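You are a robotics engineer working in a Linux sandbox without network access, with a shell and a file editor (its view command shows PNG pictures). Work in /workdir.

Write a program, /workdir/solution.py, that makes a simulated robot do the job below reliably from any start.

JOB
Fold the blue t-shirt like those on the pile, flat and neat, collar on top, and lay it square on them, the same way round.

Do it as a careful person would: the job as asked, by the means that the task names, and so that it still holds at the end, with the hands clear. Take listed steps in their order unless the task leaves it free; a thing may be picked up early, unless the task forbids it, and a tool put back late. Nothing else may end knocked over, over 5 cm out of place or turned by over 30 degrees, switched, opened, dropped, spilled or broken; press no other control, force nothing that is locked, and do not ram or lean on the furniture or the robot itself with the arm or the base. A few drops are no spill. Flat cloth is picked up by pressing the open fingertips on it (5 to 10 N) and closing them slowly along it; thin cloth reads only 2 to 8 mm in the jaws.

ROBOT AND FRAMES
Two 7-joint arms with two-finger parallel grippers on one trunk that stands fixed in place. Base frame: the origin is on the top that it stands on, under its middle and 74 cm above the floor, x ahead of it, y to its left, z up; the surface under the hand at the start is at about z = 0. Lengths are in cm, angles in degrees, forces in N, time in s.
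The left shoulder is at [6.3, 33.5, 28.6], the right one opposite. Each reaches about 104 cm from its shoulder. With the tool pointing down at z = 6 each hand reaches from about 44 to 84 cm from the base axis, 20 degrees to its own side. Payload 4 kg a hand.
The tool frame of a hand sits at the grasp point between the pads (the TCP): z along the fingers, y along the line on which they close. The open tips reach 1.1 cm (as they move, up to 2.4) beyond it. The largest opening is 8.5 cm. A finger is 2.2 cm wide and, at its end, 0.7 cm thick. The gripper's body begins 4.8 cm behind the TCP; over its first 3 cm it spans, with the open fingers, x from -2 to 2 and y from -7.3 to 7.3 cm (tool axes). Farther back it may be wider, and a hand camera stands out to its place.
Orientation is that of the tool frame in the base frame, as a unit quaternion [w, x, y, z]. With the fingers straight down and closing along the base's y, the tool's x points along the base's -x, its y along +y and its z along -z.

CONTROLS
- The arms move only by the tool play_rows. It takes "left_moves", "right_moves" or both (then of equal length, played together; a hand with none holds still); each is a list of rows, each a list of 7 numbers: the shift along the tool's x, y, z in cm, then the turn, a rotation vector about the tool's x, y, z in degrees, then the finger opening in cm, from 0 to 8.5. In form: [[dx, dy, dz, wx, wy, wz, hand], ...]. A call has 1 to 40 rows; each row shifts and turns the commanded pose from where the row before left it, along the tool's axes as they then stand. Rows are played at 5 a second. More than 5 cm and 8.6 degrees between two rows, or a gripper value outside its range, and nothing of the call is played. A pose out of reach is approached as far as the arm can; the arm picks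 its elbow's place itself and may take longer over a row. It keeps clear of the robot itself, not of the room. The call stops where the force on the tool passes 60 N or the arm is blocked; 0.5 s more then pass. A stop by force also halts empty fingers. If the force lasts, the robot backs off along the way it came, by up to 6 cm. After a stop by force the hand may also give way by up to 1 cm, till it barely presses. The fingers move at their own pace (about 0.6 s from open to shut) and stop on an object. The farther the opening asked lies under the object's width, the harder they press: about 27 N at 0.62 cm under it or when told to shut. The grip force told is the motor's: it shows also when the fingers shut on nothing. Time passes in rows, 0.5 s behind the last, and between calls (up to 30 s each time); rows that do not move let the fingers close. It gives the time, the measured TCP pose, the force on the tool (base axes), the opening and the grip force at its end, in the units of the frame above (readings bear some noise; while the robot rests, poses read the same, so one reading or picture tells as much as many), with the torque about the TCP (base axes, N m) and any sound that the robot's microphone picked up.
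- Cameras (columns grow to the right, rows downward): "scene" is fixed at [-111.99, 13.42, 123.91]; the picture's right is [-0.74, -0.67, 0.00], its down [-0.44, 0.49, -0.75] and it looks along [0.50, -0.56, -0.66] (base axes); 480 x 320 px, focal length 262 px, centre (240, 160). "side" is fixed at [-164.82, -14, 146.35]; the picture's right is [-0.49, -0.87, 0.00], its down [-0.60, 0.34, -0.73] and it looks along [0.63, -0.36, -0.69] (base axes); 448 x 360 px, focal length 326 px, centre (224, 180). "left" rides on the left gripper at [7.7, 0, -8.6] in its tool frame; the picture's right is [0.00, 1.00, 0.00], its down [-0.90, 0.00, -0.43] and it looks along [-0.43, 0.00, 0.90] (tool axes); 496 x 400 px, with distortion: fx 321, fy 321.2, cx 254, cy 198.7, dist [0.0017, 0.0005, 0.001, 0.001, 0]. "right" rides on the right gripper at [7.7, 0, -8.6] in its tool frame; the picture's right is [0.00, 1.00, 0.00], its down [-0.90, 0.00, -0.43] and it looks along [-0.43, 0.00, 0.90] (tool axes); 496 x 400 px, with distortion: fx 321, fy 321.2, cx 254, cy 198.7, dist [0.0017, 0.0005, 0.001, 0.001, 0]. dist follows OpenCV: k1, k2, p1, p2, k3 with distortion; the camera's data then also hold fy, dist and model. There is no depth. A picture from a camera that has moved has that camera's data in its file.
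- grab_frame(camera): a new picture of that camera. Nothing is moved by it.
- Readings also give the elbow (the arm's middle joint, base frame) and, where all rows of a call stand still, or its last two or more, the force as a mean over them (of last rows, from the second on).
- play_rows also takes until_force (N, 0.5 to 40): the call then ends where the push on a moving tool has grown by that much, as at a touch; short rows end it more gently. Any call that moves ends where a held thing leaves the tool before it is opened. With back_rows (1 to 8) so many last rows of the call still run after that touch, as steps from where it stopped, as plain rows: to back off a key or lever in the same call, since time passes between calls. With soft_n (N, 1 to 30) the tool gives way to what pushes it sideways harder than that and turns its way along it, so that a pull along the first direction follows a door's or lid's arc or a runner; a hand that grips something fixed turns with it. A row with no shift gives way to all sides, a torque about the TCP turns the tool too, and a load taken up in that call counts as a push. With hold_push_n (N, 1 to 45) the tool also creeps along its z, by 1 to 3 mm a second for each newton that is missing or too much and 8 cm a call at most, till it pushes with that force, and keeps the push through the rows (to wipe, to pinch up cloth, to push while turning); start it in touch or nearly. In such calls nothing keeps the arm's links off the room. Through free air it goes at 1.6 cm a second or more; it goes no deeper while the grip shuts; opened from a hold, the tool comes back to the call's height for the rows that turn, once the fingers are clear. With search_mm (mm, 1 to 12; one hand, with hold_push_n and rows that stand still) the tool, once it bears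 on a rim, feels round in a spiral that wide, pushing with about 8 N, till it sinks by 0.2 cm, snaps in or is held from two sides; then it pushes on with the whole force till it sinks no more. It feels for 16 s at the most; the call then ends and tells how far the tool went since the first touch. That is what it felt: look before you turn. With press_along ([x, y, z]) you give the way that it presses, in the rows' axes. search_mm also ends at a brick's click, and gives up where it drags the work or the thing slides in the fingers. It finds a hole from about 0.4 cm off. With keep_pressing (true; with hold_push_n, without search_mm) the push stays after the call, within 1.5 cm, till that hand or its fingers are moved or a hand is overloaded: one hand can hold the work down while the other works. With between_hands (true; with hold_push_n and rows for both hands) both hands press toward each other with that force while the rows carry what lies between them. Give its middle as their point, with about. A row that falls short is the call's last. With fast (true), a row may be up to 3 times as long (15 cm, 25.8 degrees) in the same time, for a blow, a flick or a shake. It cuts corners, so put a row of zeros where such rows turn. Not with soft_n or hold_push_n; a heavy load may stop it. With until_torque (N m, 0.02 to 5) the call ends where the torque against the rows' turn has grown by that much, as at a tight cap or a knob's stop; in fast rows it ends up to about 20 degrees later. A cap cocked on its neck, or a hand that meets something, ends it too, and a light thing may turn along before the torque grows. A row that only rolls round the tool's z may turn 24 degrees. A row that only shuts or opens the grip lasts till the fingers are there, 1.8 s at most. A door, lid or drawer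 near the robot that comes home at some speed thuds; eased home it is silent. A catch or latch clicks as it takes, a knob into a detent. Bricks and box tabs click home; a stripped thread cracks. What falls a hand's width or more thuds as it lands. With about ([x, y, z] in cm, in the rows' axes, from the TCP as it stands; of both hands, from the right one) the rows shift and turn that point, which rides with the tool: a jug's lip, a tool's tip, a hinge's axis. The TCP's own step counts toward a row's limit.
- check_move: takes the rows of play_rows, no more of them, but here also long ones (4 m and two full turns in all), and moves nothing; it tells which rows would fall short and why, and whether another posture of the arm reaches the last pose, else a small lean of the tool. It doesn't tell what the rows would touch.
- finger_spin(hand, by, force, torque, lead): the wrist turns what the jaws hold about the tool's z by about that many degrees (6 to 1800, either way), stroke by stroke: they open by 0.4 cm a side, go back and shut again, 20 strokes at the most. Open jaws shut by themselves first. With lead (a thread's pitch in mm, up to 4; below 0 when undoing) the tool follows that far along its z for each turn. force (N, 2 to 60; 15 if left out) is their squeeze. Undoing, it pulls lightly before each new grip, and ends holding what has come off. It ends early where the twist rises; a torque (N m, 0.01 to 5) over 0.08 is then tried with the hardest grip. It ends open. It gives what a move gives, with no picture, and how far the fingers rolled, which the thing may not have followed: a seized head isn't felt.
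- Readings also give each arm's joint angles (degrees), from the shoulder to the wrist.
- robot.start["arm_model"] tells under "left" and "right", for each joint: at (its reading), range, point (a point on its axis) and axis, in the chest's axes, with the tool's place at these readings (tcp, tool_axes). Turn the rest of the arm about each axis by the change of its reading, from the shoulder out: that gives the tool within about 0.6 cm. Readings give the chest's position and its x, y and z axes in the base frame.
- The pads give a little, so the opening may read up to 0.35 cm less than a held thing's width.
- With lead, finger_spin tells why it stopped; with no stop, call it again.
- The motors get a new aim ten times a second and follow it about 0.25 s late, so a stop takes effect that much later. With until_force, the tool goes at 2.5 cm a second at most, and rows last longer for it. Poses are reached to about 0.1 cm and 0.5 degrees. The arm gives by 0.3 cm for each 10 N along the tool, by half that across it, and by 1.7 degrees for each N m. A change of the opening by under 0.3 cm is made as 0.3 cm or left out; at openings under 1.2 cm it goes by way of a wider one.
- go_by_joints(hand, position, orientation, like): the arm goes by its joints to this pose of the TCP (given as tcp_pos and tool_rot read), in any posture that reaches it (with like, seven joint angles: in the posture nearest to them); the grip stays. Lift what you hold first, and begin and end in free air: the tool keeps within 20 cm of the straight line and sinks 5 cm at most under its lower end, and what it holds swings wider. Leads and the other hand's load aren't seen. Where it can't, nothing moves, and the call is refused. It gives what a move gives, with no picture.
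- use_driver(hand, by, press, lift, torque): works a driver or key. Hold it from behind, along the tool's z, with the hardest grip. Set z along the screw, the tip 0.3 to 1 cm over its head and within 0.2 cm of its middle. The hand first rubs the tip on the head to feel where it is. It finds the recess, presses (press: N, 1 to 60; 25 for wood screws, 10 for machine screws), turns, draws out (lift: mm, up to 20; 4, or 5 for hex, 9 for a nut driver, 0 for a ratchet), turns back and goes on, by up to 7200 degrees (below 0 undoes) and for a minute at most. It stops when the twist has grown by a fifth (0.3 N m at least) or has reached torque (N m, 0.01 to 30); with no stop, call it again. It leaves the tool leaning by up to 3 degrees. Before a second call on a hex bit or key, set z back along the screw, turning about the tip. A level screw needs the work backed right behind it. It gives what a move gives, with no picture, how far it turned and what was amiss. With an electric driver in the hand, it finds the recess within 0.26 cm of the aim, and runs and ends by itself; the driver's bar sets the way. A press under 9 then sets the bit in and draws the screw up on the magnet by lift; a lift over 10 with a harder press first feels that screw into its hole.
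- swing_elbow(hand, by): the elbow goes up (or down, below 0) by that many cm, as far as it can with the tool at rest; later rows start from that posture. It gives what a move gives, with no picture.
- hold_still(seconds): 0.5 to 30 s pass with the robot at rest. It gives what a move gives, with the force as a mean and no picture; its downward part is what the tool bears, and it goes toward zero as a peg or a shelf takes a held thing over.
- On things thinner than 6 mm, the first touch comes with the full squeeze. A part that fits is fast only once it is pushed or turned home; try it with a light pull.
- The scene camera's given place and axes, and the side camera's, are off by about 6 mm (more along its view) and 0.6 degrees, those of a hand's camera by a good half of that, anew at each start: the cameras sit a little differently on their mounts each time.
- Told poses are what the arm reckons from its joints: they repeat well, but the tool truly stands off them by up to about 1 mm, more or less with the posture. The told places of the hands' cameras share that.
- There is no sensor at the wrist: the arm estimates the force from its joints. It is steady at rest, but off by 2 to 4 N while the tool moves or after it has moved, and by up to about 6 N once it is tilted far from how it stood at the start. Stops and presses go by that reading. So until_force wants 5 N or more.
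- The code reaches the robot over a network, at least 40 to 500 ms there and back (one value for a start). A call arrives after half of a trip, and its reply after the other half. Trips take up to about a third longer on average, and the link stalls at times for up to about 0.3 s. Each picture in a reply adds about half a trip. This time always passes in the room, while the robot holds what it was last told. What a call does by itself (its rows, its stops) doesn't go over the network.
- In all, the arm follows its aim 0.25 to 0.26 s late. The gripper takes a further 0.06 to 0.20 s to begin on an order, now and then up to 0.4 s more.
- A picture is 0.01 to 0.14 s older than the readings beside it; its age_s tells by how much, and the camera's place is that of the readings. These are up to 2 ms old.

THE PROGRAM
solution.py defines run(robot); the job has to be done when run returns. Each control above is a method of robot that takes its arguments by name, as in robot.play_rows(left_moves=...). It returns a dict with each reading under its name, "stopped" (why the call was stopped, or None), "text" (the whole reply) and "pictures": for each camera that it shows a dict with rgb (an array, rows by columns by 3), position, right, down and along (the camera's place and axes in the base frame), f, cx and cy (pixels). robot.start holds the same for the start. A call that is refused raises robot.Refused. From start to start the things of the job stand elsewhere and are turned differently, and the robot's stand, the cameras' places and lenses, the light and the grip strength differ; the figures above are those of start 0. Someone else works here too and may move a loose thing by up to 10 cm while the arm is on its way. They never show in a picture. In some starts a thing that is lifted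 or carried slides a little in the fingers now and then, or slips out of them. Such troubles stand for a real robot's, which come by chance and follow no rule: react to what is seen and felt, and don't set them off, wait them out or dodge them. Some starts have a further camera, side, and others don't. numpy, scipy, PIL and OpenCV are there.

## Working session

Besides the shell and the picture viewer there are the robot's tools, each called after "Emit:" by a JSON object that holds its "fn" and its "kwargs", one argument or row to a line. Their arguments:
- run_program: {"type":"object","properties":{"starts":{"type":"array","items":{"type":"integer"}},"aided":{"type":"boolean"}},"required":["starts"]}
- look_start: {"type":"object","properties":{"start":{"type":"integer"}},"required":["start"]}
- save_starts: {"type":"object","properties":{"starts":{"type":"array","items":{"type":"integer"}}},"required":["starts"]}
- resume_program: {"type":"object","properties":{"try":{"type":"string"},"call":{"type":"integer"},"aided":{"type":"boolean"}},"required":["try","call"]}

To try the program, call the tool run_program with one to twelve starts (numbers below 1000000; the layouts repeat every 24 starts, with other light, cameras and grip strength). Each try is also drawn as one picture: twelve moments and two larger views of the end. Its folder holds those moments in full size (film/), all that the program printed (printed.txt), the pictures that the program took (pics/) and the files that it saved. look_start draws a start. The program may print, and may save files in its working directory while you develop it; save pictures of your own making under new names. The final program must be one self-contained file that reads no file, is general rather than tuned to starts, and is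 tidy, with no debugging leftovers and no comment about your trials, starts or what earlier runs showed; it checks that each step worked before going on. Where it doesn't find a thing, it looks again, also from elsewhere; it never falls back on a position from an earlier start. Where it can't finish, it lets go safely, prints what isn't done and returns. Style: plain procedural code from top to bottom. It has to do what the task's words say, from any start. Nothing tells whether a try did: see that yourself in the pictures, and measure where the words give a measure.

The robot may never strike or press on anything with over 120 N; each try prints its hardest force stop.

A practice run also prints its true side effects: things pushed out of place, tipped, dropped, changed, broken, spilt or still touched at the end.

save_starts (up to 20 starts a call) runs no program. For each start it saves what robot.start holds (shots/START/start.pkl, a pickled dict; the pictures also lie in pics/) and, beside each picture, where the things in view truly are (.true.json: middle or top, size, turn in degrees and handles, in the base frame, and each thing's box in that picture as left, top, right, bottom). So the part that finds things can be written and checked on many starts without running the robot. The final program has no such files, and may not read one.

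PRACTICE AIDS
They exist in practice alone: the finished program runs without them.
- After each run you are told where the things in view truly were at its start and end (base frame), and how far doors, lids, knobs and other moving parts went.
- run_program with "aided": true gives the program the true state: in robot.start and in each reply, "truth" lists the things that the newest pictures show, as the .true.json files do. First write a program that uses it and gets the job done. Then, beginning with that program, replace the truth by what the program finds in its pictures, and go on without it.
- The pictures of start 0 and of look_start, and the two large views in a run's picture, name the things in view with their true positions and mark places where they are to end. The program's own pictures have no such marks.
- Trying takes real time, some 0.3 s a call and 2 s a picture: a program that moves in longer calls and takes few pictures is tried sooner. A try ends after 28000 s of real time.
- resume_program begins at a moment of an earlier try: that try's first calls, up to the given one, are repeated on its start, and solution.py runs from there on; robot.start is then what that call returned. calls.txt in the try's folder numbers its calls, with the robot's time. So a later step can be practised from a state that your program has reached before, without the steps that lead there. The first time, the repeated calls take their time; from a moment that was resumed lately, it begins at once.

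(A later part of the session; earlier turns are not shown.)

```bash
cd /workdir; python3 -c "
import pickle,json,glob
for s in range(28):
    d=pickle.load(open(f'shots/{s}/start.pkl','rb'))
    print(s,list(d['pictures']),d['left_tcp_pos'],d['right_tcp_pos'],d['pictures']['scene']['position'],d['pictures']['scene']['rgb'].shape,d['pictures']['left']['rgb'].shape, d['pictures']['left']['f'])
    t=json.load(open(f'shots/{s}/pics/000_scene.true.json'))
    for x in (t if isinstance(t,list) else t.get('things',t)): print('    ',x)
"
```

```text
0 ['scene', 'right', 'left', 'side'] [54.29, -2.22, 30.07] [40.75, -47.64, 33.55] [-111.99   13.42  123.91] (320, 480, 3) (400, 496, 3) 321.0
     {'name': 'blue t-shirt', 'centre': [32.8, -20.2, 3.3], 'corners': [[15.0, -38.8, 1.8], [40.0, -40.8, 0.2], [43.3, -13.4, 5.5], [12.1, -16.6, 0.2]], 'top_z': 13.2, 'own_corners': [[40.0, -40.8, 0.2], [12.1, -16.6, 0.2], [34.7, -7.3, 0.1], [42.3, -17.0, 0.1]], 'lies_open': 0.25, 'neck': [35.7, -17.9, 7.3], 'box': [90, 156, 142, 195]}
     {'name': 'folded blue t-shirt', 'centre': [53.4, -58.2, 2.9], 'size': [28.6, 37.2, 2.0], 'yaw': -44.0, 'tilt': 0, 'foot_top_z': [2.0, 3.9], 'box': [118, 124, 169, 147]}
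     {'name': 'folded blue t-shirt', 'centre': [54.3, -56.6, 0.9], 'size': [28.6, 37.2, 2.0], 'yaw': -46.0, 'tilt': 0, 'foot_top_z': [-0.4, 2.2], 'box': [118, 128, 169, 150]}
1 ['scene', 'right', 'left', 'side'] [45.34, -7.54, 35.06] [37.58, -45.32, 36.23] [-188.39  -42.78  159.95] (320, 480, 3) (400, 496, 3) 321.0
     {'name': 'blue t-shirt', 'centre': [29.4, -17.0, 3.3], 'corners': [[4.5, -10.5, 1.8], [14.9, -33.3, 0.2], [40.5, -22.9, 5.5], [22.5, 2.8, 0.2]], 'top_z': 13.2, 'own_corners': [[14.9, -33.3, 0.2], [22.5, 2.8, 0.2], [41.6, -12.4, 0.1], [36.8, -23.8, 0.1]], 'lies_open': 0.25, 'neck': [32.8, -18.4, 7.3], 'box': [269, 63, 304, 94]}
     {'name': 'folded blue t-shirt', 'centre': [19.8, -57.8, 2.9], 'size': [28.6, 37.2, 2.0], 'yaw': -93.0, 'tilt': 0, 'foot_top_z': [2.0, 3.9], 'box': [317, 79, 356, 110]}
     {'name': 'folded blue t-shirt', 'centre': [21.5, -57.9, 0.9], 'size': [28.6, 37.2, 2.0], 'yaw': -96.0, 'tilt': 0, 'foot_top_z': [-0.4, 2.2], 'box': [315, 83, 348, 111]}
2 ['scene', 'right', 'left', 'side'] [45.97, -0.09, 37.37] [41.38, -62.86, 28.04] [  83.44 -163.01  108.14] (320, 480, 3) (400, 496, 3) 321.0
     {'name': 'blue t-shirt', 'centre': [38.8, -23.8, 3.3], 'corners': [[20.2, -41.4, 1.8], [45.1, -44.6, 0.2], [49.6, -17.4, 5.5], [18.3, -19.2, 0.2]], 'top_z': 13.2, 'own_corners': [[45.1, -44.6, 0.2], [18.3, -19.2, 0.2], [41.3, -11.0, 0.1], [48.4, -21.0, 0.1]], 'lies_open': 0.25, 'neck': [41.8, -21.6, 7.3], 'box': [341, 174, 424, 221]}
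     {'name': 'folded blue t-shirt', 'centre': [55.9, -61.8, 2.9], 'size': [28.6, 37.2, 2.0], 'yaw': -46.0, 'tilt': 0, 'foot_top_z': [2.0, 3.9], 'box': [337, 222, 436, 285]}
     {'name': 'folded blue t-shirt', 'centre': [56.9, -60.5, 0.9], 'size': [28.6, 37.2, 2.0], 'yaw': -49.0, 'tilt': 0, 'foot_top_z': [-0.4, 2.2], 'box': [339, 245, 435, 288]}
3 ['scene', 'right', 'left', 'side'] [54.26, -2.54, 29.36] [47.6, -60.91, 28.96] [-121.69  110.35  149.73] (320, 480, 3) (400, 496, 3) 321.0
     {'name': 'blue t-shirt', 'centre': [30.5, -18.6, 3.3], 'corners': [[4.9, -16.8, 1.8], [19.4, -37.3, 0.2], [42.5, -22.3, 5.5], [20.0, -0.4, 0.2]], 'top_z': 13.2, 'own_corners': [[19.4, -37.3, 0.2], [20.0, -0.4, 0.2], [41.6, -11.8, 0.1], [39.1, -23.8, 0.1]], 'lies_open': 0.25, 'neck': [34.2, -19.4, 7.3], 'box': [84, 96, 140, 139]}
     {'name': 'folded blue t-shirt', 'centre': [16.7, -58.9, 2.9], 'size': [28.6, 37.2, 2.0], 'yaw': -89.0, 'tilt': 0, 'foot_top_z': [2.0, 3.9], 'box': [132, 72, 190, 103]}
     {'name': 'folded blue t-shirt', 'centre': [18.4, -58.4, 0.9], 'size': [28.6, 37.2, 2.0], 'yaw': -91.0, 'tilt': 0, 'foot_top_z': [-0.4, 2.2], 'box': [131, 85, 190, 106]}
4 ['scene', 'right', 'left', 'side'] [45.53, -6.43, 37.36] [35.44, -51.72, 35.33] [  83.31 -111.07  122.92] (320, 480, 3) (400, 496, 3) 321.0
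     {'name': 'blue t-shirt', 'centre': [40.6, -24.0, 3.3], 'corners': [[21.6, -41.3, 1.8], [46.4, -45.0, 0.2], [51.5, -17.8, 5.5], [20.2, -19.0, 0.2]], 'top_z': 13.2, 'own_corners': [[46.4, -45.0, 0.2], [20.2, -19.0, 0.2], [43.3, -11.3, 0.1], [50.3, -21.4, 0.1]], 'lies_open': 0.25, 'neck': [43.6, -21.8, 7.3], 'box': [302, 187, 383, 246]}
     {'name': 'folded blue t-shirt', 'centre': [57.7, -60.8, 2.9], 'size': [28.6, 37.2, 2.0], 'yaw': -42.0, 'tilt': 0, 'foot_top_z': [2.0, 3.9], 'box': [270, 244, 363, 320]}
     {'name': 'folded blue t-shirt', 'centre': [58.3, -59.2, 0.9], 'size': [28.6, 37.2, 2.0], 'yaw': -45.0, 'tilt': 0, 'foot_top_z': [-0.4, 2.2]}
5 ['scene', 'right', 'left', 'side'] [36.9, -7.36, 35.07] [46.43, -52.84, 33.0] [106.08 -83.25  95.14] (320, 480, 3) (400, 496, 3) 321.0
     {'name': 'blue t-shirt', 'centre': [36.2, -25.6, 3.3], 'corners': [[13.3, -37.2, 1.8], [36.2, -47.4, 0.2], [48.4, -22.7, 5.5], [17.9, -15.3, 0.2]], 'top_z': 13.2, 'own_corners': [[36.2, -47.4, 0.2], [17.9, -15.3, 0.2], [42.3, -14.1, 0.1], [46.3, -25.8, 0.1]], 'lies_open': 0.25, 'neck': [39.7, -24.4, 7.3], 'box': [293, 199, 387, 263]}
     {'name': 'folded blue t-shirt', 'centre': [56.8, -60.3, 2.9], 'size': [28.6, 37.2, 2.0], 'yaw': -48.0, 'tilt': 0, 'foot_top_z': [2.0, 3.9], 'box': [204, 251, 344, 320]}
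     {'name': 'folded blue t-shirt', 'centre': [58.0, -59.1, 0.9], 'size': [28.6, 37.2, 2.0], 'yaw': -50.0, 'tilt': 0, 'foot_top_z': [-0.4, 2.2], 'box': [341, 300, 343, 317]}
6 ['scene', 'right', 'left', 'side'] [45.96, -1.2, 37.06] [42.96, -45.66, 34.09] [106.85 -65.66  98.16] (320, 480, 3) (400, 496, 3) 321.0
     {'name': 'blue t-shirt', 'centre': [34.7, -17.3, 3.3], 'corners': [[17.3, -36.2, 1.8], [42.3, -37.7, 0.2], [45.0, -10.2, 5.5], [13.9, -14.2, 0.2]], 'top_z': 13.2, 'own_corners': [[42.3, -37.7, 0.2], [13.9, -14.2, 0.2], [36.3, -4.4, 0.1], [44.1, -13.9, 0.1]], 'lies_open': 0.25, 'neck': [37.5, -14.9, 7.3], 'box': [271, 202, 369, 269]}
     {'name': 'folded blue t-shirt', 'centre': [53.4, -58.2, 2.9], 'size': [28.6, 37.2, 2.0], 'yaw': -44.0, 'tilt': 0, 'foot_top_z': [2.0, 3.9], 'box': [159, 250, 297, 320]}
     {'name': 'folded blue t-shirt', 'centre': [54.3, -56.6, 0.9], 'size': [28.6, 37.2, 2.0], 'yaw': -46.0, 'tilt': 0, 'foot_top_z': [-0.4, 2.2], 'box': [221, 253, 298, 320]}
7 ['scene', 'right', 'left', 'side'] [54.28, -0.61, 31.12] [35.74, -51.51, 34.14] [-141.61    8.18  118.73] (320, 480, 3) (400, 496, 3) 321.0
     {'name': 'blue t-shirt', 'centre': [17.1, -7.5, 3.3], 'corners': [[0.8, -27.3, 1.8], [25.9, -27.4, 0.2], [27.0, 0.2, 5.5], [-3.8, -5.5, 0.2]], 'top_z': 13.2, 'own_corners': [[25.9, -27.4, 0.2], [-3.8, -5.5, 0.2], [18.0, 5.5, 0.1], [26.3, -3.5, 0.1]], 'lies_open': 0.24, 'neck': [19.8, -4.9, 7.3], 'box': [83, 150, 142, 187]}
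     {'name': 'folded blue t-shirt', 'centre': [38.0, -44.7, 2.9], 'size': [28.6, 37.2, 2.0], 'yaw': -44.0, 'tilt': 0, 'foot_top_z': [2.0, 3.9], 'box': [117, 123, 168, 144]}
     {'name': 'folded blue t-shirt', 'centre': [38.9, -43.2, 0.9], 'size': [28.6, 37.2, 2.0], 'yaw': -47.0, 'tilt': 0, 'foot_top_z': [-0.4, 2.2], 'box': [117, 127, 168, 147]}
     {'name': 'yellow lead', 'centre': [60.8, -64.5, 0.2], 'corners': [[53.8, -67.0, 0.2], [57.9, -71.2, 0.2], [69.5, -59.5, 0.6], [65.8, -55.8, 0.6]], 'top_z': 0.6}
8 ['scene', 'right', 'left', 'side'] [54.05, -5.55, 30.25] [37.51, -57.14, 33.59] [-155.57  -44.87  146.2 ] (320, 480, 3) (400, 496, 3) 321.0
     {'name': 'blue t-shirt', 'centre': [27.9, -13.8, 3.3], 'corners': [[2.2, -14.0, 1.8], [18.3, -33.3, 0.2], [40.1, -16.5, 5.5], [16.0, 3.6, 0.2]], 'top_z': 13.2, 'own_corners': [[18.3, -33.3, 0.2], [16.0, 3.6, 0.2], [38.4, -6.1, 0.1], [36.9, -18.3, 0.1]], 'lies_open': 0.25, 'neck': [31.6, -14.2, 7.3], 'box': [273, 61, 307, 95]}
     {'name': 'folded blue t-shirt', 'centre': [16.1, -59.0, 2.9], 'size': [28.6, 37.2, 2.0], 'yaw': -89.0, 'tilt': 0, 'foot_top_z': [2.0, 3.9], 'box': [319, 82, 357, 116]}
     {'name': 'folded blue t-shirt', 'centre': [17.8, -58.4, 0.9], 'size': [28.6, 37.2, 2.0], 'yaw': -91.0, 'tilt': 0, 'foot_top_z': [-0.4, 2.2], 'box': [317, 86, 349, 117]}
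     {'name': 'yellow plug', 'centre': [29.2, -86.0, 0.6], 'size': [1.2, 1.2, 4.6], 'yaw': -90.0, 'tilt': 90, 'foot_top_z': [0.0, 1.3]}
9 ['scene', 'right', 'left', 'side'] [45.96, -2.28, 36.02] [42.88, -50.22, 30.7] [-176.03   -5.44  116.88] (320, 480, 3) (400, 496, 3) 321.0
     {'name': 'blue t-shirt', 'centre': [36.0, -23.1, 3.3], 'corners': [[16.7, -40.0, 1.8], [41.5, -44.2, 0.2], [47.1, -17.2, 5.5], [15.7, -17.7, 0.2]], 'top_z': 13.2, 'own_corners': [[41.5, -44.2, 0.2], [15.7, -17.7, 0.2], [39.0, -10.4, 0.1], [45.7, -20.7, 0.1]], 'lies_open': 0.25, 'neck': [39.1, -21.0, 7.3], 'box': [79, 130, 135, 166]}
     {'name': 'folded blue t-shirt', 'centre': [57.9, -60.2, 2.9], 'size': [28.6, 37.2, 2.0], 'yaw': -44.0, 'tilt': 0, 'foot_top_z': [2.0, 3.9], 'box': [128, 110, 173, 131]}
     {'name': 'folded blue t-shirt', 'centre': [58.7, -58.6, 0.9], 'size': [28.6, 37.2, 2.0], 'yaw': -46.0, 'tilt': 0, 'foot_top_z': [-0.4, 2.2], 'box': [130, 117, 173, 134]}
10 ['scene', 'right', 'left', 'side'] [45.8, -3.74, 37.37] [36.32, -51.0, 35.54] [-62.13  78.52 143.51] (320, 480, 3) (400, 496, 3) 321.0
     {'name': 'blue t-shirt', 'centre': [28.7, -14.5, 3.3], 'corners': [[3.0, -14.6, 1.8], [19.0, -34.0, 0.2], [40.9, -17.3, 5.5], [16.9, 2.9, 0.2]], 'top_z': 13.2, 'own_corners': [[19.0, -34.0, 0.2], [16.9, 2.9, 0.2], [39.3, -6.9, 0.1], [37.6, -19.1, 0.1]], 'lies_open': 0.25, 'neck': [32.4, -15.0, 7.3], 'box': [84, 154, 145, 200]}
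     {'name': 'folded blue t-shirt', 'centre': [17.8, -59.1, 2.9], 'size': [28.6, 37.2, 2.0], 'yaw': -90.0, 'tilt': 0, 'foot_top_z': [2.0, 3.9], 'box': [114, 112, 167, 140]}
     {'name': 'folded blue t-shirt', 'centre': [19.5, -58.8, 0.9], 'size': [28.6, 37.2, 2.0], 'yaw': -93.0, 'tilt': 0, 'foot_top_z': [-0.4, 2.2], 'box': [114, 116, 167, 143]}
11 ['scene', 'right', 'left', 'side'] [45.2, -8.32, 30.05] [34.24, -52.83, 26.54] [-159.95  -18.35  148.11] (320, 480, 3) (400, 496, 3) 321.0
     {'name': 'blue t-shirt', 'centre': [33.5, -23.7, 3.3], 'corners': [[12.8, -38.9, 1.8], [37.1, -45.1, 0.2], [45.0, -18.7, 5.5], [13.7, -16.6, 0.2]], 'top_z': 13.2, 'own_corners': [[37.1, -45.1, 0.2], [13.7, -16.6, 0.2], [37.5, -11.3, 0.1], [43.4, -22.1, 0.1]], 'lies_open': 0.25, 'neck': [36.7, -21.8, 7.3], 'box': [78, 109, 135, 152]}
     {'name': 'folded blue t-shirt', 'centre': [57.2, -54.5, 2.9], 'size': [28.6, 37.2, 2.0], 'yaw': -43.0, 'tilt': 0, 'foot_top_z': [2.0, 3.9], 'box': [109, 81, 167, 109]}
     {'name': 'folded blue t-shirt', 'centre': [57.9, -52.9, 0.9], 'size': [28.6, 37.2, 2.0], 'yaw': -45.0, 'tilt': 0, 'foot_top_z': [-0.4, 2.2], 'box': [109, 90, 166, 113]}
12 ['scene', 'right', 'left', 'side'] [45.53, -6.42, 37.38] [43.36, -45.35, 34.22] [  85.84 -121.22  115.38] (320, 480, 3) (400, 496, 3) 321.0
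     {'name': 'blue t-shirt', 'centre': [32.8, -20.7, 3.3], 'corners': [[14.5, -38.6, 1.8], [39.4, -41.4, 0.2], [43.6, -14.1, 5.5], [12.3, -16.4, 0.2]], 'top_z': 13.2, 'own_corners': [[39.4, -41.4, 0.2], [12.3, -16.4, 0.2], [35.1, -7.8, 0.1], [42.4, -17.7, 0.1]], 'lies_open': 0.25, 'neck': [35.8, -18.4, 7.3], 'box': [302, 180, 381, 233]}
     {'name': 'folded blue t-shirt', 'centre': [53.4, -58.2, 2.9], 'size': [28.6, 37.2, 2.0], 'yaw': -44.0, 'tilt': 0, 'foot_top_z': [2.0, 3.9], 'box': [282, 237, 375, 314]}
     {'name': 'folded blue t-shirt', 'centre': [54.3, -56.6, 0.9], 'size': [28.6, 37.2, 2.0], 'yaw': -46.0, 'tilt': 0, 'foot_top_z': [-0.4, 2.2], 'box': [313, 255, 374, 316]}
13 ['scene', 'right', 'left', 'side'] [53.89, -6.42, 28.78] [47.04, -48.98, 29.64] [-176.27   -2.99  120.64] (320, 480, 3) (400, 496, 3) 321.0
     {'name': 'blue t-shirt', 'centre': [33.7, -20.2, 3.3], 'corners': [[13.8, -36.5, 1.8], [38.4, -41.5, 0.2], [45.0, -14.7, 5.5], [13.6, -14.1, 0.2]], 'top_z': 13.2, 'own_corners': [[38.4, -41.5, 0.2], [13.6, -14.1, 0.2], [37.1, -7.6, 0.1], [43.5, -18.2, 0.1]], 'lies_open': 0.25, 'neck': [36.9, -18.2, 7.3], 'box': [67, 131, 115, 169]}
     {'name': 'folded blue t-shirt', 'centre': [57.5, -53.9, 2.9], 'size': [28.6, 37.2, 2.0], 'yaw': -45.0, 'tilt': 0, 'foot_top_z': [2.0, 3.9], 'box': [104, 110, 161, 133]}
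     {'name': 'folded blue t-shirt', 'centre': [58.5, -52.5, 0.9], 'size': [28.6, 37.2, 2.0], 'yaw': -48.0, 'tilt': 0, 'foot_top_z': [-0.4, 2.2], 'box': [104, 118, 161, 136]}
14 ['scene', 'right', 'left', 'side'] [45.95, -0.08, 37.36] [39.17, -42.77, 35.71] [  97.08 -119.96  101.72] (320, 480, 3) (400, 496, 3) 321.0
     {'name': 'blue t-shirt', 'centre': [33.4, -23.3, 3.3], 'corners': [[13.9, -40.0, 1.8], [38.6, -44.4, 0.2], [44.5, -17.4, 5.5], [13.1, -17.7, 0.2]], 'top_z': 13.2, 'own_corners': [[38.6, -44.4, 0.2], [13.1, -17.7, 0.2], [36.5, -10.6, 0.1], [43.1, -20.9, 0.1]], 'lies_open': 0.25, 'neck': [36.5, -21.2, 7.3], 'box': [292, 180, 371, 229]}
     {'name': 'folded blue t-shirt', 'centre': [54.2, -57.0, 2.9], 'size': [28.6, 37.2, 2.0], 'yaw': -46.0, 'tilt': 0, 'foot_top_z': [2.0, 3.9], 'box': [274, 228, 371, 304]}
     {'name': 'folded blue t-shirt', 'centre': [55.2, -55.6, 0.9], 'size': [28.6, 37.2, 2.0], 'yaw': -48.0, 'tilt': 0, 'foot_top_z': [-0.4, 2.2], 'box': [292, 248, 371, 307]}
15 ['scene', 'right', 'left', 'side'] [45.73, -4.67, 37.32] [38.94, -49.13, 33.25] [ -48.5  -126.91  132.07] (320, 480, 3) (400, 496, 3) 321.0
     {'name': 'blue t-shirt', 'centre': [30.3, -16.8, 3.3], 'corners': [[4.7, -18.4, 1.8], [21.8, -36.8, 0.2], [42.7, -18.9, 5.5], [17.6, -0.1, 0.2]], 'top_z': 13.2, 'own_corners': [[21.8, -36.8, 0.2], [17.6, -0.1, 0.2], [40.5, -8.6, 0.1], [39.5, -20.9, 0.1]], 'lies_open': 0.25, 'neck': [34.1, -17.0, 7.3], 'box': [320, 167, 387, 211]}
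     {'name': 'folded blue t-shirt', 'centre': [23.4, -59.0, 2.9], 'size': [28.6, 37.2, 2.0], 'yaw': -88.0, 'tilt': 0, 'foot_top_z': [2.0, 3.9], 'box': [335, 220, 419, 275]}
     {'name': 'folded blue t-shirt', 'centre': [25.0, -58.3, 0.9], 'size': [28.6, 37.2, 2.0], 'yaw': -90.0, 'tilt': 0, 'foot_top_z': [-0.4, 2.2], 'box': [337, 223, 417, 274]}
16 ['scene', 'right', 'left', 'side'] [45.86, -3.04, 37.36] [37.37, -49.85, 32.68] [-139.96  -20.5   118.36] (320, 480, 3) (400, 496, 3) 321.0
     {'name': 'blue t-shirt', 'centre': [33.8, -20.1, 3.3], 'corners': [[13.3, -35.5, 1.8], [37.7, -41.5, 0.2], [45.3, -15.0, 5.5], [14.0, -13.2, 0.2]], 'top_z': 13.2, 'own_corners': [[37.7, -41.5, 0.2], [14.0, -13.2, 0.2], [37.8, -7.6, 0.1], [43.7, -18.4, 0.1]], 'lies_open': 0.25, 'neck': [37.1, -18.2, 7.3], 'box': [77, 129, 130, 168]}
     {'name': 'folded blue t-shirt', 'centre': [59.1, -51.7, 2.9], 'size': [28.6, 37.2, 2.0], 'yaw': -47.0, 'tilt': 0, 'foot_top_z': [2.0, 3.9], 'box': [108, 105, 161, 128]}
     {'name': 'folded blue t-shirt', 'centre': [60.2, -50.5, 0.9], 'size': [28.6, 37.2, 2.0], 'yaw': -49.0, 'tilt': 0, 'foot_top_z': [-0.4, 2.2], 'box': [108, 112, 161, 131]}
17 ['scene', 'right', 'left', 'side'] [45.71, -4.97, 36.65] [39.98, -41.43, 33.82] [ -23.32 -119.06  129.1 ] (320, 480, 3) (400, 496, 3) 321.0
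     {'name': 'blue t-shirt', 'centre': [26.2, -13.7, 3.3], 'corners': [[0.5, -14.9, 1.8], [17.3, -33.6, 0.2], [38.5, -15.9, 5.5], [13.6, 3.1, 0.2]], 'top_z': 13.2, 'own_corners': [[17.3, -33.6, 0.2], [13.6, 3.1, 0.2], [36.4, -5.6, 0.1], [35.3, -17.9, 0.1]], 'lies_open': 0.25, 'neck': [29.9, -14.0, 7.3], 'box': [312, 167, 387, 220]}
     {'name': 'folded blue t-shirt', 'centre': [18.3, -58.6, 2.9], 'size': [28.6, 37.2, 2.0], 'yaw': -89.0, 'tilt': 0, 'foot_top_z': [2.0, 3.9], 'box': [313, 233, 400, 302]}
     {'name': 'folded blue t-shirt', 'centre': [20.0, -58.2, 0.9], 'size': [28.6, 37.2, 2.0], 'yaw': -92.0, 'tilt': 0, 'foot_top_z': [-0.4, 2.2], 'box': [314, 233, 399, 304]}
18 ['scene', 'right', 'left', 'side'] [45.73, -4.84, 37.36] [42.52, -45.4, 32.14] [ 99.51 -59.01 104.3 ] (320, 480, 3) (400, 496, 3) 321.0
     {'name': 'blue t-shirt', 'centre': [33.8, -20.2, 3.3], 'corners': [[14.8, -37.4, 1.8], [39.6, -41.2, 0.2], [44.8, -14.1, 5.5], [13.4, -15.1, 0.2]], 'top_z': 13.2, 'own_corners': [[39.6, -41.2, 0.2], [13.4, -15.1, 0.2], [36.6, -7.5, 0.1], [43.5, -17.6, 0.1]], 'lies_open': 0.25, 'neck': [36.9, -18.1, 7.3], 'box': [269, 218, 370, 293]}
     {'name': 'folded blue t-shirt', 'centre': [54.4, -56.6, 2.9], 'size': [28.6, 37.2, 2.0], 'yaw': -45.0, 'tilt': 0, 'foot_top_z': [2.0, 3.9], 'box': [166, 271, 288, 320]}
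     {'name': 'folded blue t-shirt', 'centre': [55.3, -55.1, 0.9], 'size': [28.6, 37.2, 2.0], 'yaw': -48.0, 'tilt': 0, 'foot_top_z': [-0.4, 2.2]}
19 ['scene', 'right', 'left', 'side'] [45.61, -5.98, 37.37] [37.73, -50.09, 34.08] [ 106.32 -161.04  125.8 ] (320, 480, 3) (400, 496, 3) 321.0
     {'name': 'blue t-shirt', 'centre': [31.8, -23.2, 3.3], 'corners': [[12.8, -40.3, 1.8], [37.6, -44.2, 0.2], [42.8, -17.1, 5.5], [11.5, -18.0, 0.2]], 'top_z': 13.2, 'own_corners': [[37.6, -44.2, 0.2], [11.5, -18.0, 0.2], [34.7, -10.5, 0.1], [41.6, -20.6, 0.1]], 'lies_open': 0.25, 'neck': [34.9, -21.1, 7.3], 'box': [314, 174, 391, 220]}
     {'name': 'folded blue t-shirt', 'centre': [56.0, -54.7, 2.9], 'size': [28.6, 37.2, 2.0], 'yaw': -45.0, 'tilt': 0, 'foot_top_z': [2.0, 3.9], 'box': [322, 223, 410, 282]}
     {'name': 'folded blue t-shirt', 'centre': [56.9, -53.3, 0.9], 'size': [28.6, 37.2, 2.0], 'yaw': -48.0, 'tilt': 0, 'foot_top_z': [-0.4, 2.2], 'box': [323, 245, 409, 284]}
20 ['scene', 'right', 'left', 'side'] [36.87, -7.35, 35.39] [41.72, -62.63, 28.34] [ -42.17 -153.74  109.99] (320, 480, 3) (400, 496, 3) 321.0
     {'name': 'blue t-shirt', 'centre': [31.1, -18.5, 3.3], 'corners': [[5.5, -16.7, 1.8], [20.0, -37.2, 0.2], [43.1, -22.2, 5.5], [20.6, -0.3, 0.2]], 'top_z': 13.2, 'own_corners': [[20.0, -37.2, 0.2], [20.6, -0.3, 0.2], [42.3, -11.7, 0.1], [39.7, -23.7, 0.1]], 'lies_open': 0.25, 'neck': [34.8, -19.2, 7.3], 'box': [307, 163, 371, 201]}
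     {'name': 'folded blue t-shirt', 'centre': [17.3, -59.6, 2.9], 'size': [28.6, 37.2, 2.0], 'yaw': -89.0, 'tilt': 0, 'foot_top_z': [2.0, 3.9], 'box': [309, 207, 391, 253]}
     {'name': 'folded blue t-shirt', 'centre': [19.0, -59.1, 0.9], 'size': [28.6, 37.2, 2.0], 'yaw': -91.0, 'tilt': 0, 'foot_top_z': [-0.4, 2.2], 'box': [312, 224, 390, 253]}
     {'name': 'yellow plug', 'centre': [29.2, -86.0, 0.6], 'size': [1.2, 1.2, 4.6], 'yaw': -90.0, 'tilt': 90, 'foot_top_z': [0.0, 1.3]}
     {'name': 'yellow plug', 'centre': [29.2, -91.2, 0.6], 'size': [1.2, 1.2, 4.6], 'yaw': -90.0, 'tilt': 90, 'foot_top_z': [0.0, 1.3], 'box': [398, 287, 409, 291]}
21 ['scene', 'right', 'left', 'side'] [45.84, -2.89, 37.32] [41.0, -54.33, 30.95] [-99.63  71.27 142.3 ] (320, 480, 3) (400, 496, 3) 321.0
     {'name': 'blue t-shirt', 'centre': [30.2, -16.4, 3.3], 'corners': [[4.5, -17.2, 1.8], [20.9, -36.2, 0.2], [42.5, -18.9, 5.5], [17.9, 0.6, 0.2]], 'top_z': 13.2, 'own_corners': [[20.9, -36.2, 0.2], [17.9, 0.6, 0.2], [40.6, -8.6, 0.1], [39.2, -20.8, 0.1]], 'lies_open': 0.25, 'neck': [33.9, -16.8, 7.3], 'box': [88, 91, 143, 137]}
     {'name': 'folded blue t-shirt', 'centre': [16.7, -58.9, 2.9], 'size': [28.6, 37.2, 2.0], 'yaw': -89.0, 'tilt': 0, 'foot_top_z': [2.0, 3.9], 'box': [133, 60, 190, 94]}
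     {'name': 'folded blue t-shirt', 'centre': [18.4, -58.4, 0.9], 'size': [28.6, 37.2, 2.0], 'yaw': -91.0, 'tilt': 0, 'foot_top_z': [-0.4, 2.2], 'box': [133, 73, 189, 97]}
22 ['scene', 'right', 'left', 'side'] [54.01, -5.82, 29.89] [41.79, -62.59, 31.02] [ 112.49 -103.82  100.32] (320, 480, 3) (400, 496, 3) 321.0
     {'name': 'blue t-shirt', 'centre': [33.7, -20.2, 3.3], 'corners': [[14.4, -37.1, 1.8], [39.1, -41.3, 0.2], [44.8, -14.3, 5.5], [13.4, -14.8, 0.2]], 'top_z': 13.2, 'own_corners': [[39.1, -41.3, 0.2], [13.4, -14.8, 0.2], [36.7, -7.5, 0.1], [43.4, -17.8, 0.1]], 'lies_open': 0.25, 'neck': [36.8, -18.1, 7.3], 'box': [292, 190, 377, 240]}
     {'name': 'folded blue t-shirt', 'centre': [53.4, -58.2, 2.9], 'size': [28.6, 37.2, 2.0], 'yaw': -44.0, 'tilt': 0, 'foot_top_z': [2.0, 3.9], 'box': [238, 237, 349, 320]}
     {'name': 'folded blue t-shirt', 'centre': [54.3, -56.6, 0.9], 'size': [28.6, 37.2, 2.0], 'yaw': -46.0, 'tilt': 0, 'foot_top_z': [-0.4, 2.2], 'box': [255, 263, 350, 320]}
23 ['scene', 'right', 'left', 'side'] [45.1, -8.78, 27.6] [43.76, -45.93, 33.02] [-143.01   -4.02   97.54] (320, 480, 3) (400, 496, 3) 321.0
     {'name': 'blue t-shirt', 'centre': [33.5, -22.7, 3.3], 'corners': [[12.5, -37.5, 1.8], [36.6, -44.2, 0.2], [45.1, -18.0, 5.5], [13.9, -15.2, 0.2]], 'top_z': 13.2, 'own_corners': [[36.6, -44.2, 0.2], [13.9, -15.2, 0.2], [37.8, -10.4, 0.1], [43.4, -21.4, 0.1]], 'lies_open': 0.25, 'neck': [36.8, -21.0, 7.3], 'box': [83, 141, 127, 177]}
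     {'name': 'folded blue t-shirt', 'centre': [53.4, -58.2, 2.9], 'size': [28.6, 37.2, 2.0], 'yaw': -43.0, 'tilt': 0, 'foot_top_z': [2.0, 3.9], 'box': [130, 124, 172, 142]}
     {'name': 'folded blue t-shirt', 'centre': [54.2, -56.6, 0.9], 'size': [28.6, 37.2, 2.0], 'yaw': -45.0, 'tilt': 0, 'foot_top_z': [-0.4, 2.2], 'box': [128, 129, 172, 145]}
24 ['scene', 'right', 'left', 'side'] [46.01, -1.52, 37.41] [42.02, -62.63, 33.73] [  86.21 -103.11  132.15] (320, 480, 3) (400, 496, 3) 321.0
     {'name': 'blue t-shirt', 'centre': [32.8, -20.2, 3.3], 'corners': [[15.0, -38.8, 1.8], [40.0, -40.8, 0.2], [43.3, -13.4, 5.5], [12.1, -16.6, 0.2]], 'top_z': 13.2, 'own_corners': [[40.0, -40.8, 0.2], [12.1, -16.6, 0.2], [34.7, -7.3, 0.1], [42.3, -17.0, 0.1]], 'lies_open': 0.25, 'neck': [35.7, -17.9, 7.3], 'box': [304, 184, 371, 244]}
     {'name': 'folded blue t-shirt', 'centre': [53.4, -58.2, 2.9], 'size': [28.6, 37.2, 2.0], 'yaw': -44.0, 'tilt': 0, 'foot_top_z': [2.0, 3.9], 'box': [253, 244, 347, 320]}
     {'name': 'folded blue t-shirt', 'centre': [54.3, -56.6, 0.9], 'size': [28.6, 37.2, 2.0], 'yaw': -46.0, 'tilt': 0, 'foot_top_z': [-0.4, 2.2], 'box': [274, 244, 348, 320]}
25 ['scene', 'right', 'left', 'side'] [54.28, -3.18, 29.03] [41.3, -47.71, 33.12] [-114.5    87.73  127.07] (320, 480, 3) (400, 496, 3) 321.0
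     {'name': 'blue t-shirt', 'centre': [29.4, -17.0, 3.3], 'corners': [[4.5, -10.5, 1.8], [14.9, -33.3, 0.2], [40.5, -22.9, 5.5], [22.5, 2.8, 0.2]], 'top_z': 13.2, 'own_corners': [[14.9, -33.3, 0.2], [22.5, 2.8, 0.2], [41.6, -12.4, 0.1], [36.8, -23.8, 0.1]], 'lies_open': 0.25, 'neck': [32.8, -18.4, 7.3], 'box': [87, 87, 142, 129]}
     {'name': 'folded blue t-shirt', 'centre': [19.8, -57.8, 2.9], 'size': [28.6, 37.2, 2.0], 'yaw': -93.0, 'tilt': 0, 'foot_top_z': [2.0, 3.9], 'box': [129, 63, 184, 93]}
     {'name': 'folded blue t-shirt', 'centre': [21.5, -57.9, 0.9], 'size': [28.6, 37.2, 2.0], 'yaw': -96.0, 'tilt': 0, 'foot_top_z': [-0.4, 2.2], 'box': [128, 76, 183, 96]}
26 ['scene', 'right', 'left', 'side'] [45.92, -2.12, 37.39] [44.14, -61.09, 27.56] [ 100.86 -144.95   97.54] (320, 480, 3) (400, 496, 3) 321.0
     {'name': 'blue t-shirt', 'centre': [38.8, -23.8, 3.3], 'corners': [[20.2, -41.4, 1.8], [45.1, -44.6, 0.2], [49.6, -17.4, 5.5], [18.3, -19.2, 0.2]], 'top_z': 13.2, 'own_corners': [[45.1, -44.6, 0.2], [18.3, -19.2, 0.2], [41.3, -11.0, 0.1], [48.4, -21.0, 0.1]], 'lies_open': 0.25, 'neck': [41.8, -21.6, 7.3], 'box': [313, 176, 393, 220]}
     {'name': 'folded blue t-shirt', 'centre': [55.9, -61.8, 2.9], 'size': [28.6, 37.2, 2.0], 'yaw': -46.0, 'tilt': 0, 'foot_top_z': [2.0, 3.9], 'box': [298, 218, 393, 282]}
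     {'name': 'folded blue t-shirt', 'centre': [56.9, -60.5, 0.9], 'size': [28.6, 37.2, 2.0], 'yaw': -49.0, 'tilt': 0, 'foot_top_z': [-0.4, 2.2], 'box': [298, 244, 393, 285]}
27 ['scene', 'right', 'left', 'side'] [45.7, -5.13, 36.36] [41.11, -63.04, 31.17] [-196.47    1.28   98.26] (320, 480, 3) (400, 496, 3) 321.0
     {'name': 'blue t-shirt', 'centre': [30.5, -18.6, 3.3], 'corners': [[4.9, -16.8, 1.8], [19.4, -37.3, 0.2], [42.5, -22.3, 5.5], [20.0, -0.4, 0.2]], 'top_z': 13.2, 'own_corners': [[19.4, -37.3, 0.2], [20.0, -0.4, 0.2], [41.6, -11.8, 0.1], [39.1, -23.8, 0.1]], 'lies_open': 0.25, 'neck': [34.2, -19.4, 7.3], 'box': [223, 58, 250, 84]}
     {'name': 'folded blue t-shirt', 'centre': [16.7, -58.9, 2.9], 'size': [28.6, 37.2, 2.0], 'yaw': -89.0, 'tilt': 0, 'foot_top_z': [2.0, 3.9], 'box': [263, 68, 298, 84]}
     {'name': 'folded blue t-shirt', 'centre': [18.4, -58.4, 0.9], 'size': [28.6, 37.2, 2.0], 'yaw': -91.0, 'tilt': 0, 'foot_top_z': [-0.4, 2.2], 'box': [263, 72, 296, 85]}
     {'name': 'yellow plug', 'centre': [29.2, -86.0, 0.6], 'size': [1.2, 1.2, 4.6], 'yaw': -90.0, 'tilt': 90, 'foot_top_z': [0.0, 1.3]}
     {'name': 'yellow plug', 'centre': [29.2, -91.2, 0.6], 'size': [1.2, 1.2, 4.6], 'yaw': -90.0, 'tilt': 90, 'foot_top_z': [0.0, 1.3]}
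```

```bash
cd /workdir; mkdir -p v; cat > mont.py <<'E'
import sys,cv2,numpy as np
def mont(ims,cols,w=None,labels=None):
    if w: ims=[cv2.resize(i,(w,int(i.shape[0]*w/i.shape[1])),interpolation=cv2.INTER_AREA if w<i.shape[1] else cv2.INTER_CUBIC) for i in ims]
    H=max(i.shape[0] for i in ims);W=max(i.shape[1] for i in ims)
    rows=(len(ims)+cols-1)//cols
    o=np.zeros((rows*H,cols*W,3),np.uint8)
    for k,i in enumerate(ims):
        o[k//cols*H:k//cols*H+i.shape[0],k%cols*W:k%cols*W+i.shape[1]]=i
        if labels: cv2.putText(o,str(labels[k]),(k%cols*W+3,k//cols*H+14),0,0.45,(0,0,255),1,cv2.LINE_AA)
    return o
if __name__=='__main__':
    out,cols,w=sys.argv[1],int(sys.argv[2]),int(sys.argv[3])
    fs=sys.argv[4:]
    cv2.imwrite(out,mont([cv2.imread(f) for f in fs],cols,w or None,[f[-28:] for f in fs]))
E
python3 mont.py v/a.png 3 0 $(for s in 1 2 3 4 5 7 10 15 17; do echo shots/$s/pics/000_scene.png; done)
python3 mont.py v/b.png 4 400 $(for s in 1 2 3 5 7 10; do echo shots/$s/pics/000_left.png shots/$s/pics/000_right.png; done)
```

```text
(no output)
```

View /workdir/v/a.png

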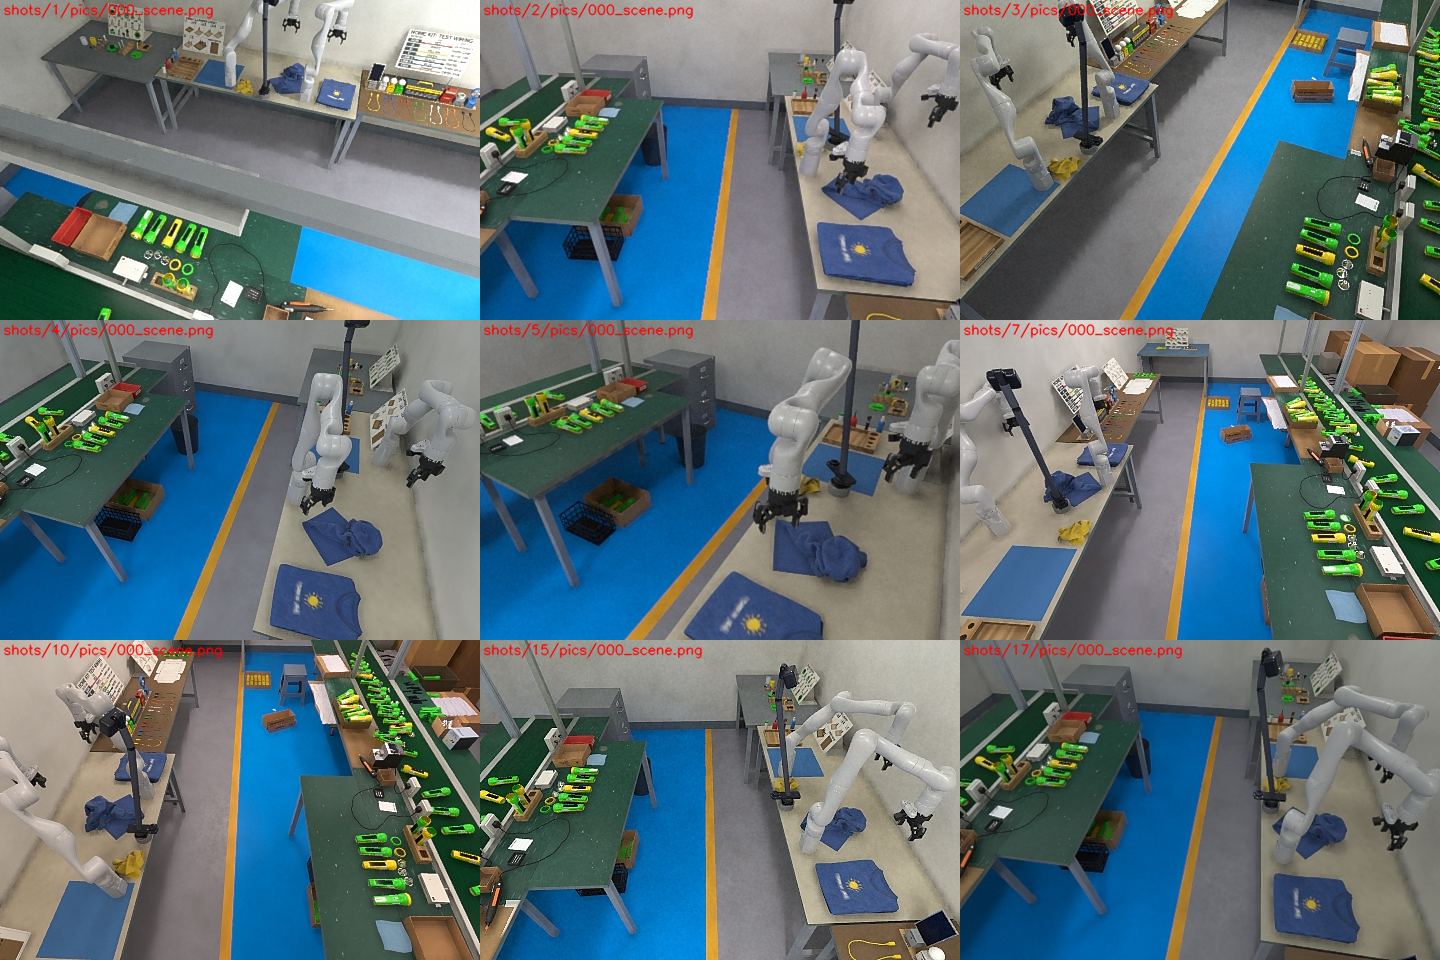

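View /workdir/v/b.png

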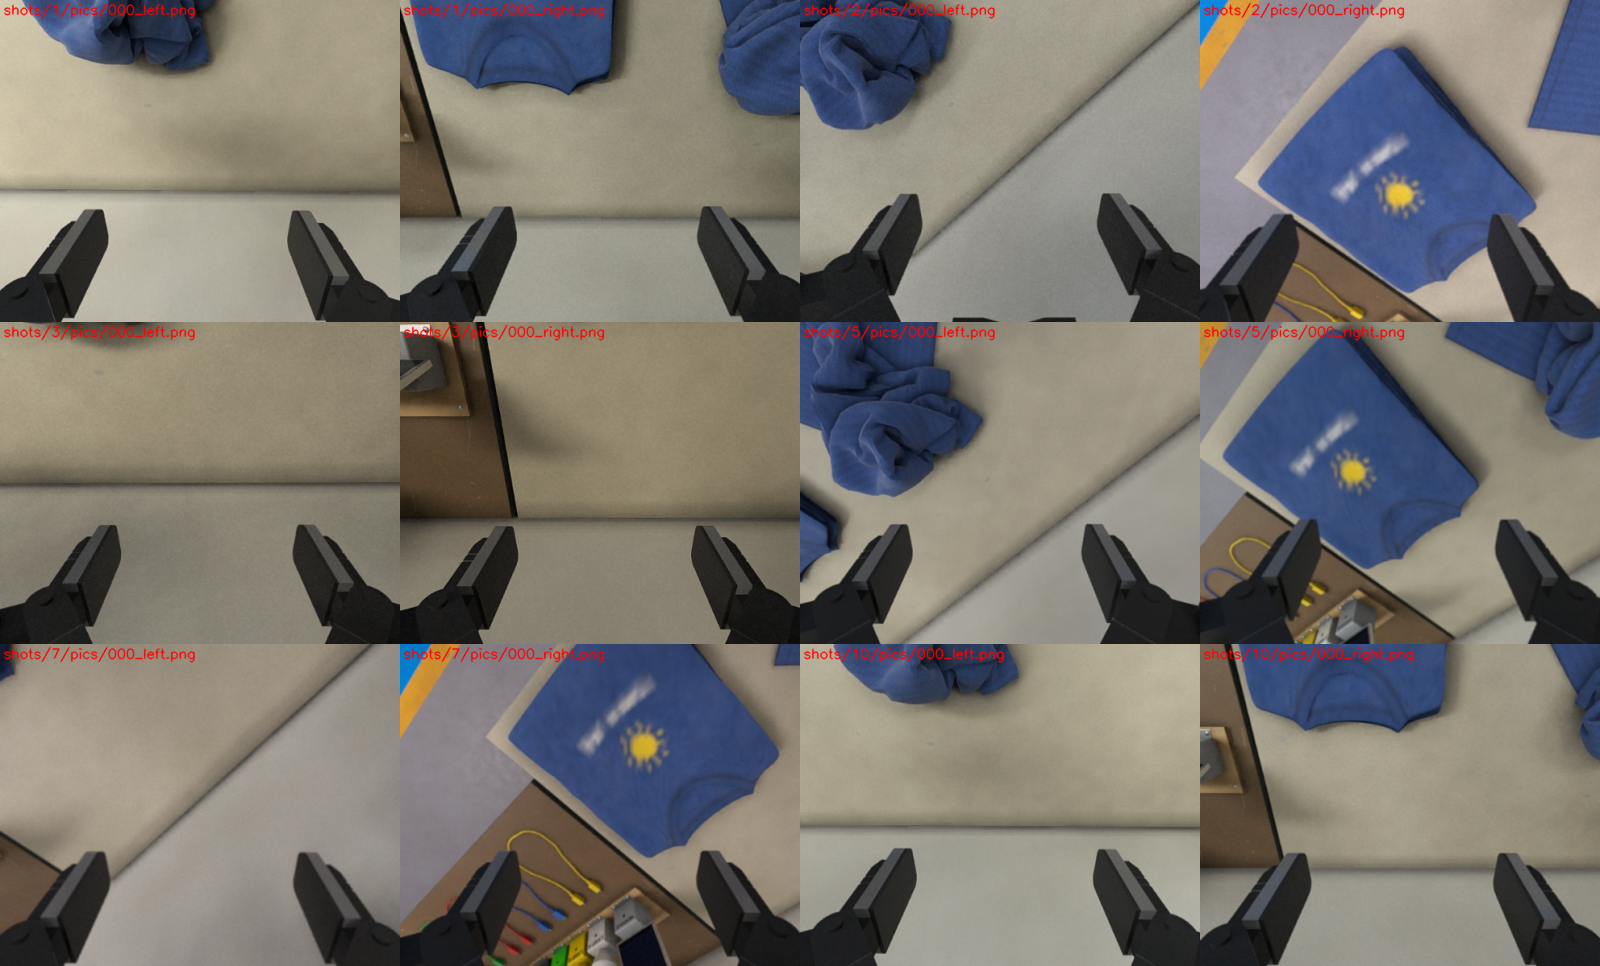

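```bash
cd /workdir; cat > util.py <<'E'
import numpy as np,cv2,pickle,json
from mont import mont
def proj(c,P):
    d=np.asarray(P,float)-np.asarray(c['position'])
    z=d@np.asarray(c['along']);x=d@np.asarray(c['right'])/z;y=d@np.asarray(c['down'])/z
    if 'dist' in c:
        k1,k2,p1,p2,k3=c['dist'];r=x*x+y*y;g=1+k1*r+k2*r*r+k3*r**3
        x,y=x*g+2*p1*x*y+p2*(r+2*x*x),y*g+p1*(r+2*y*y)+2*p2*x*y
    return np.stack([c['cx']+c['f']*x,c['cy']+c.get('fy',c['f'])*y],-1),z
def ortho(c,x0=-40,x1=100,y0=-100,y1=70,s=4,z=0):
    # rows: x from x1 down to x0; cols: y from y1 to y0
    X,Y=np.meshgrid(np.arange(x1,x0,-1/s),np.arange(y1,y0,-1/s),indexing='ij')
    uv,d=proj(c,np.stack([X,Y,np.full_like(X,z)],-1))
    uv[d<1]=-1000
    uv=uv.astype(np.float32)
    return cv2.remap(np.ascontiguousarray(c['rgb'][...,::-1]),uv[...,0],uv[...,1],cv2.INTER_LINEAR)
def grid(im,x0=-40,x1=100,y0=-100,y1=70,s=4,step=20):
    for x in range(int(np.ceil(x0/step))*step,int(x1)+1,step):
        for y in range(int(np.ceil(y0/step))*step,int(y1)+1,step):
            cv2.drawMarker(im,(int((y1-y)*s),int((x1-x)*s)),(0,0,255),0,6)
        cv2.putText(im,str(x),(0,int((x1-x)*s)),0,.35,(0,255,255))
    for y in range(int(np.ceil(y0/step))*step,int(y1)+1,step): cv2.putText(im,str(y),(int((y1-y)*s),10),0,.35,(0,255,255))
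    return im
def start(s): return pickle.load(open(f'/workdir/shots/{s}/start.pkl','rb'))
def loadpic(path):
    c=json.load(open(path[:-4]+'.json'));c['rgb']=cv2.imread(path)[...,::-1].copy();return c
E
python3 -c "
from util import *
ims=[];lab=[]
for s in [0,2,7,1,10,15]:
    d=start(s);P=d['pictures']
    o=ortho(P['scene'],s=3,x0=-60,y1=80)
    for c in ['left','right']:
        h=ortho(P[c],s=3,x0=-60,y1=80);m=h.sum(2)>0;o[m]=h[m]
    for y in (33,-33): cv2.circle(o,((80-y)*3,(100-6)*3),15,(0,255,0))
    cv2.circle(o,(240,300),9,(0,255,0))
    ims.append(grid(o,s=3,x0=-60,y1=80));lab.append(s)
cv2.imwrite('v/a.png',mont(ims,3,None,lab))
"
```

```text
(no output)
```

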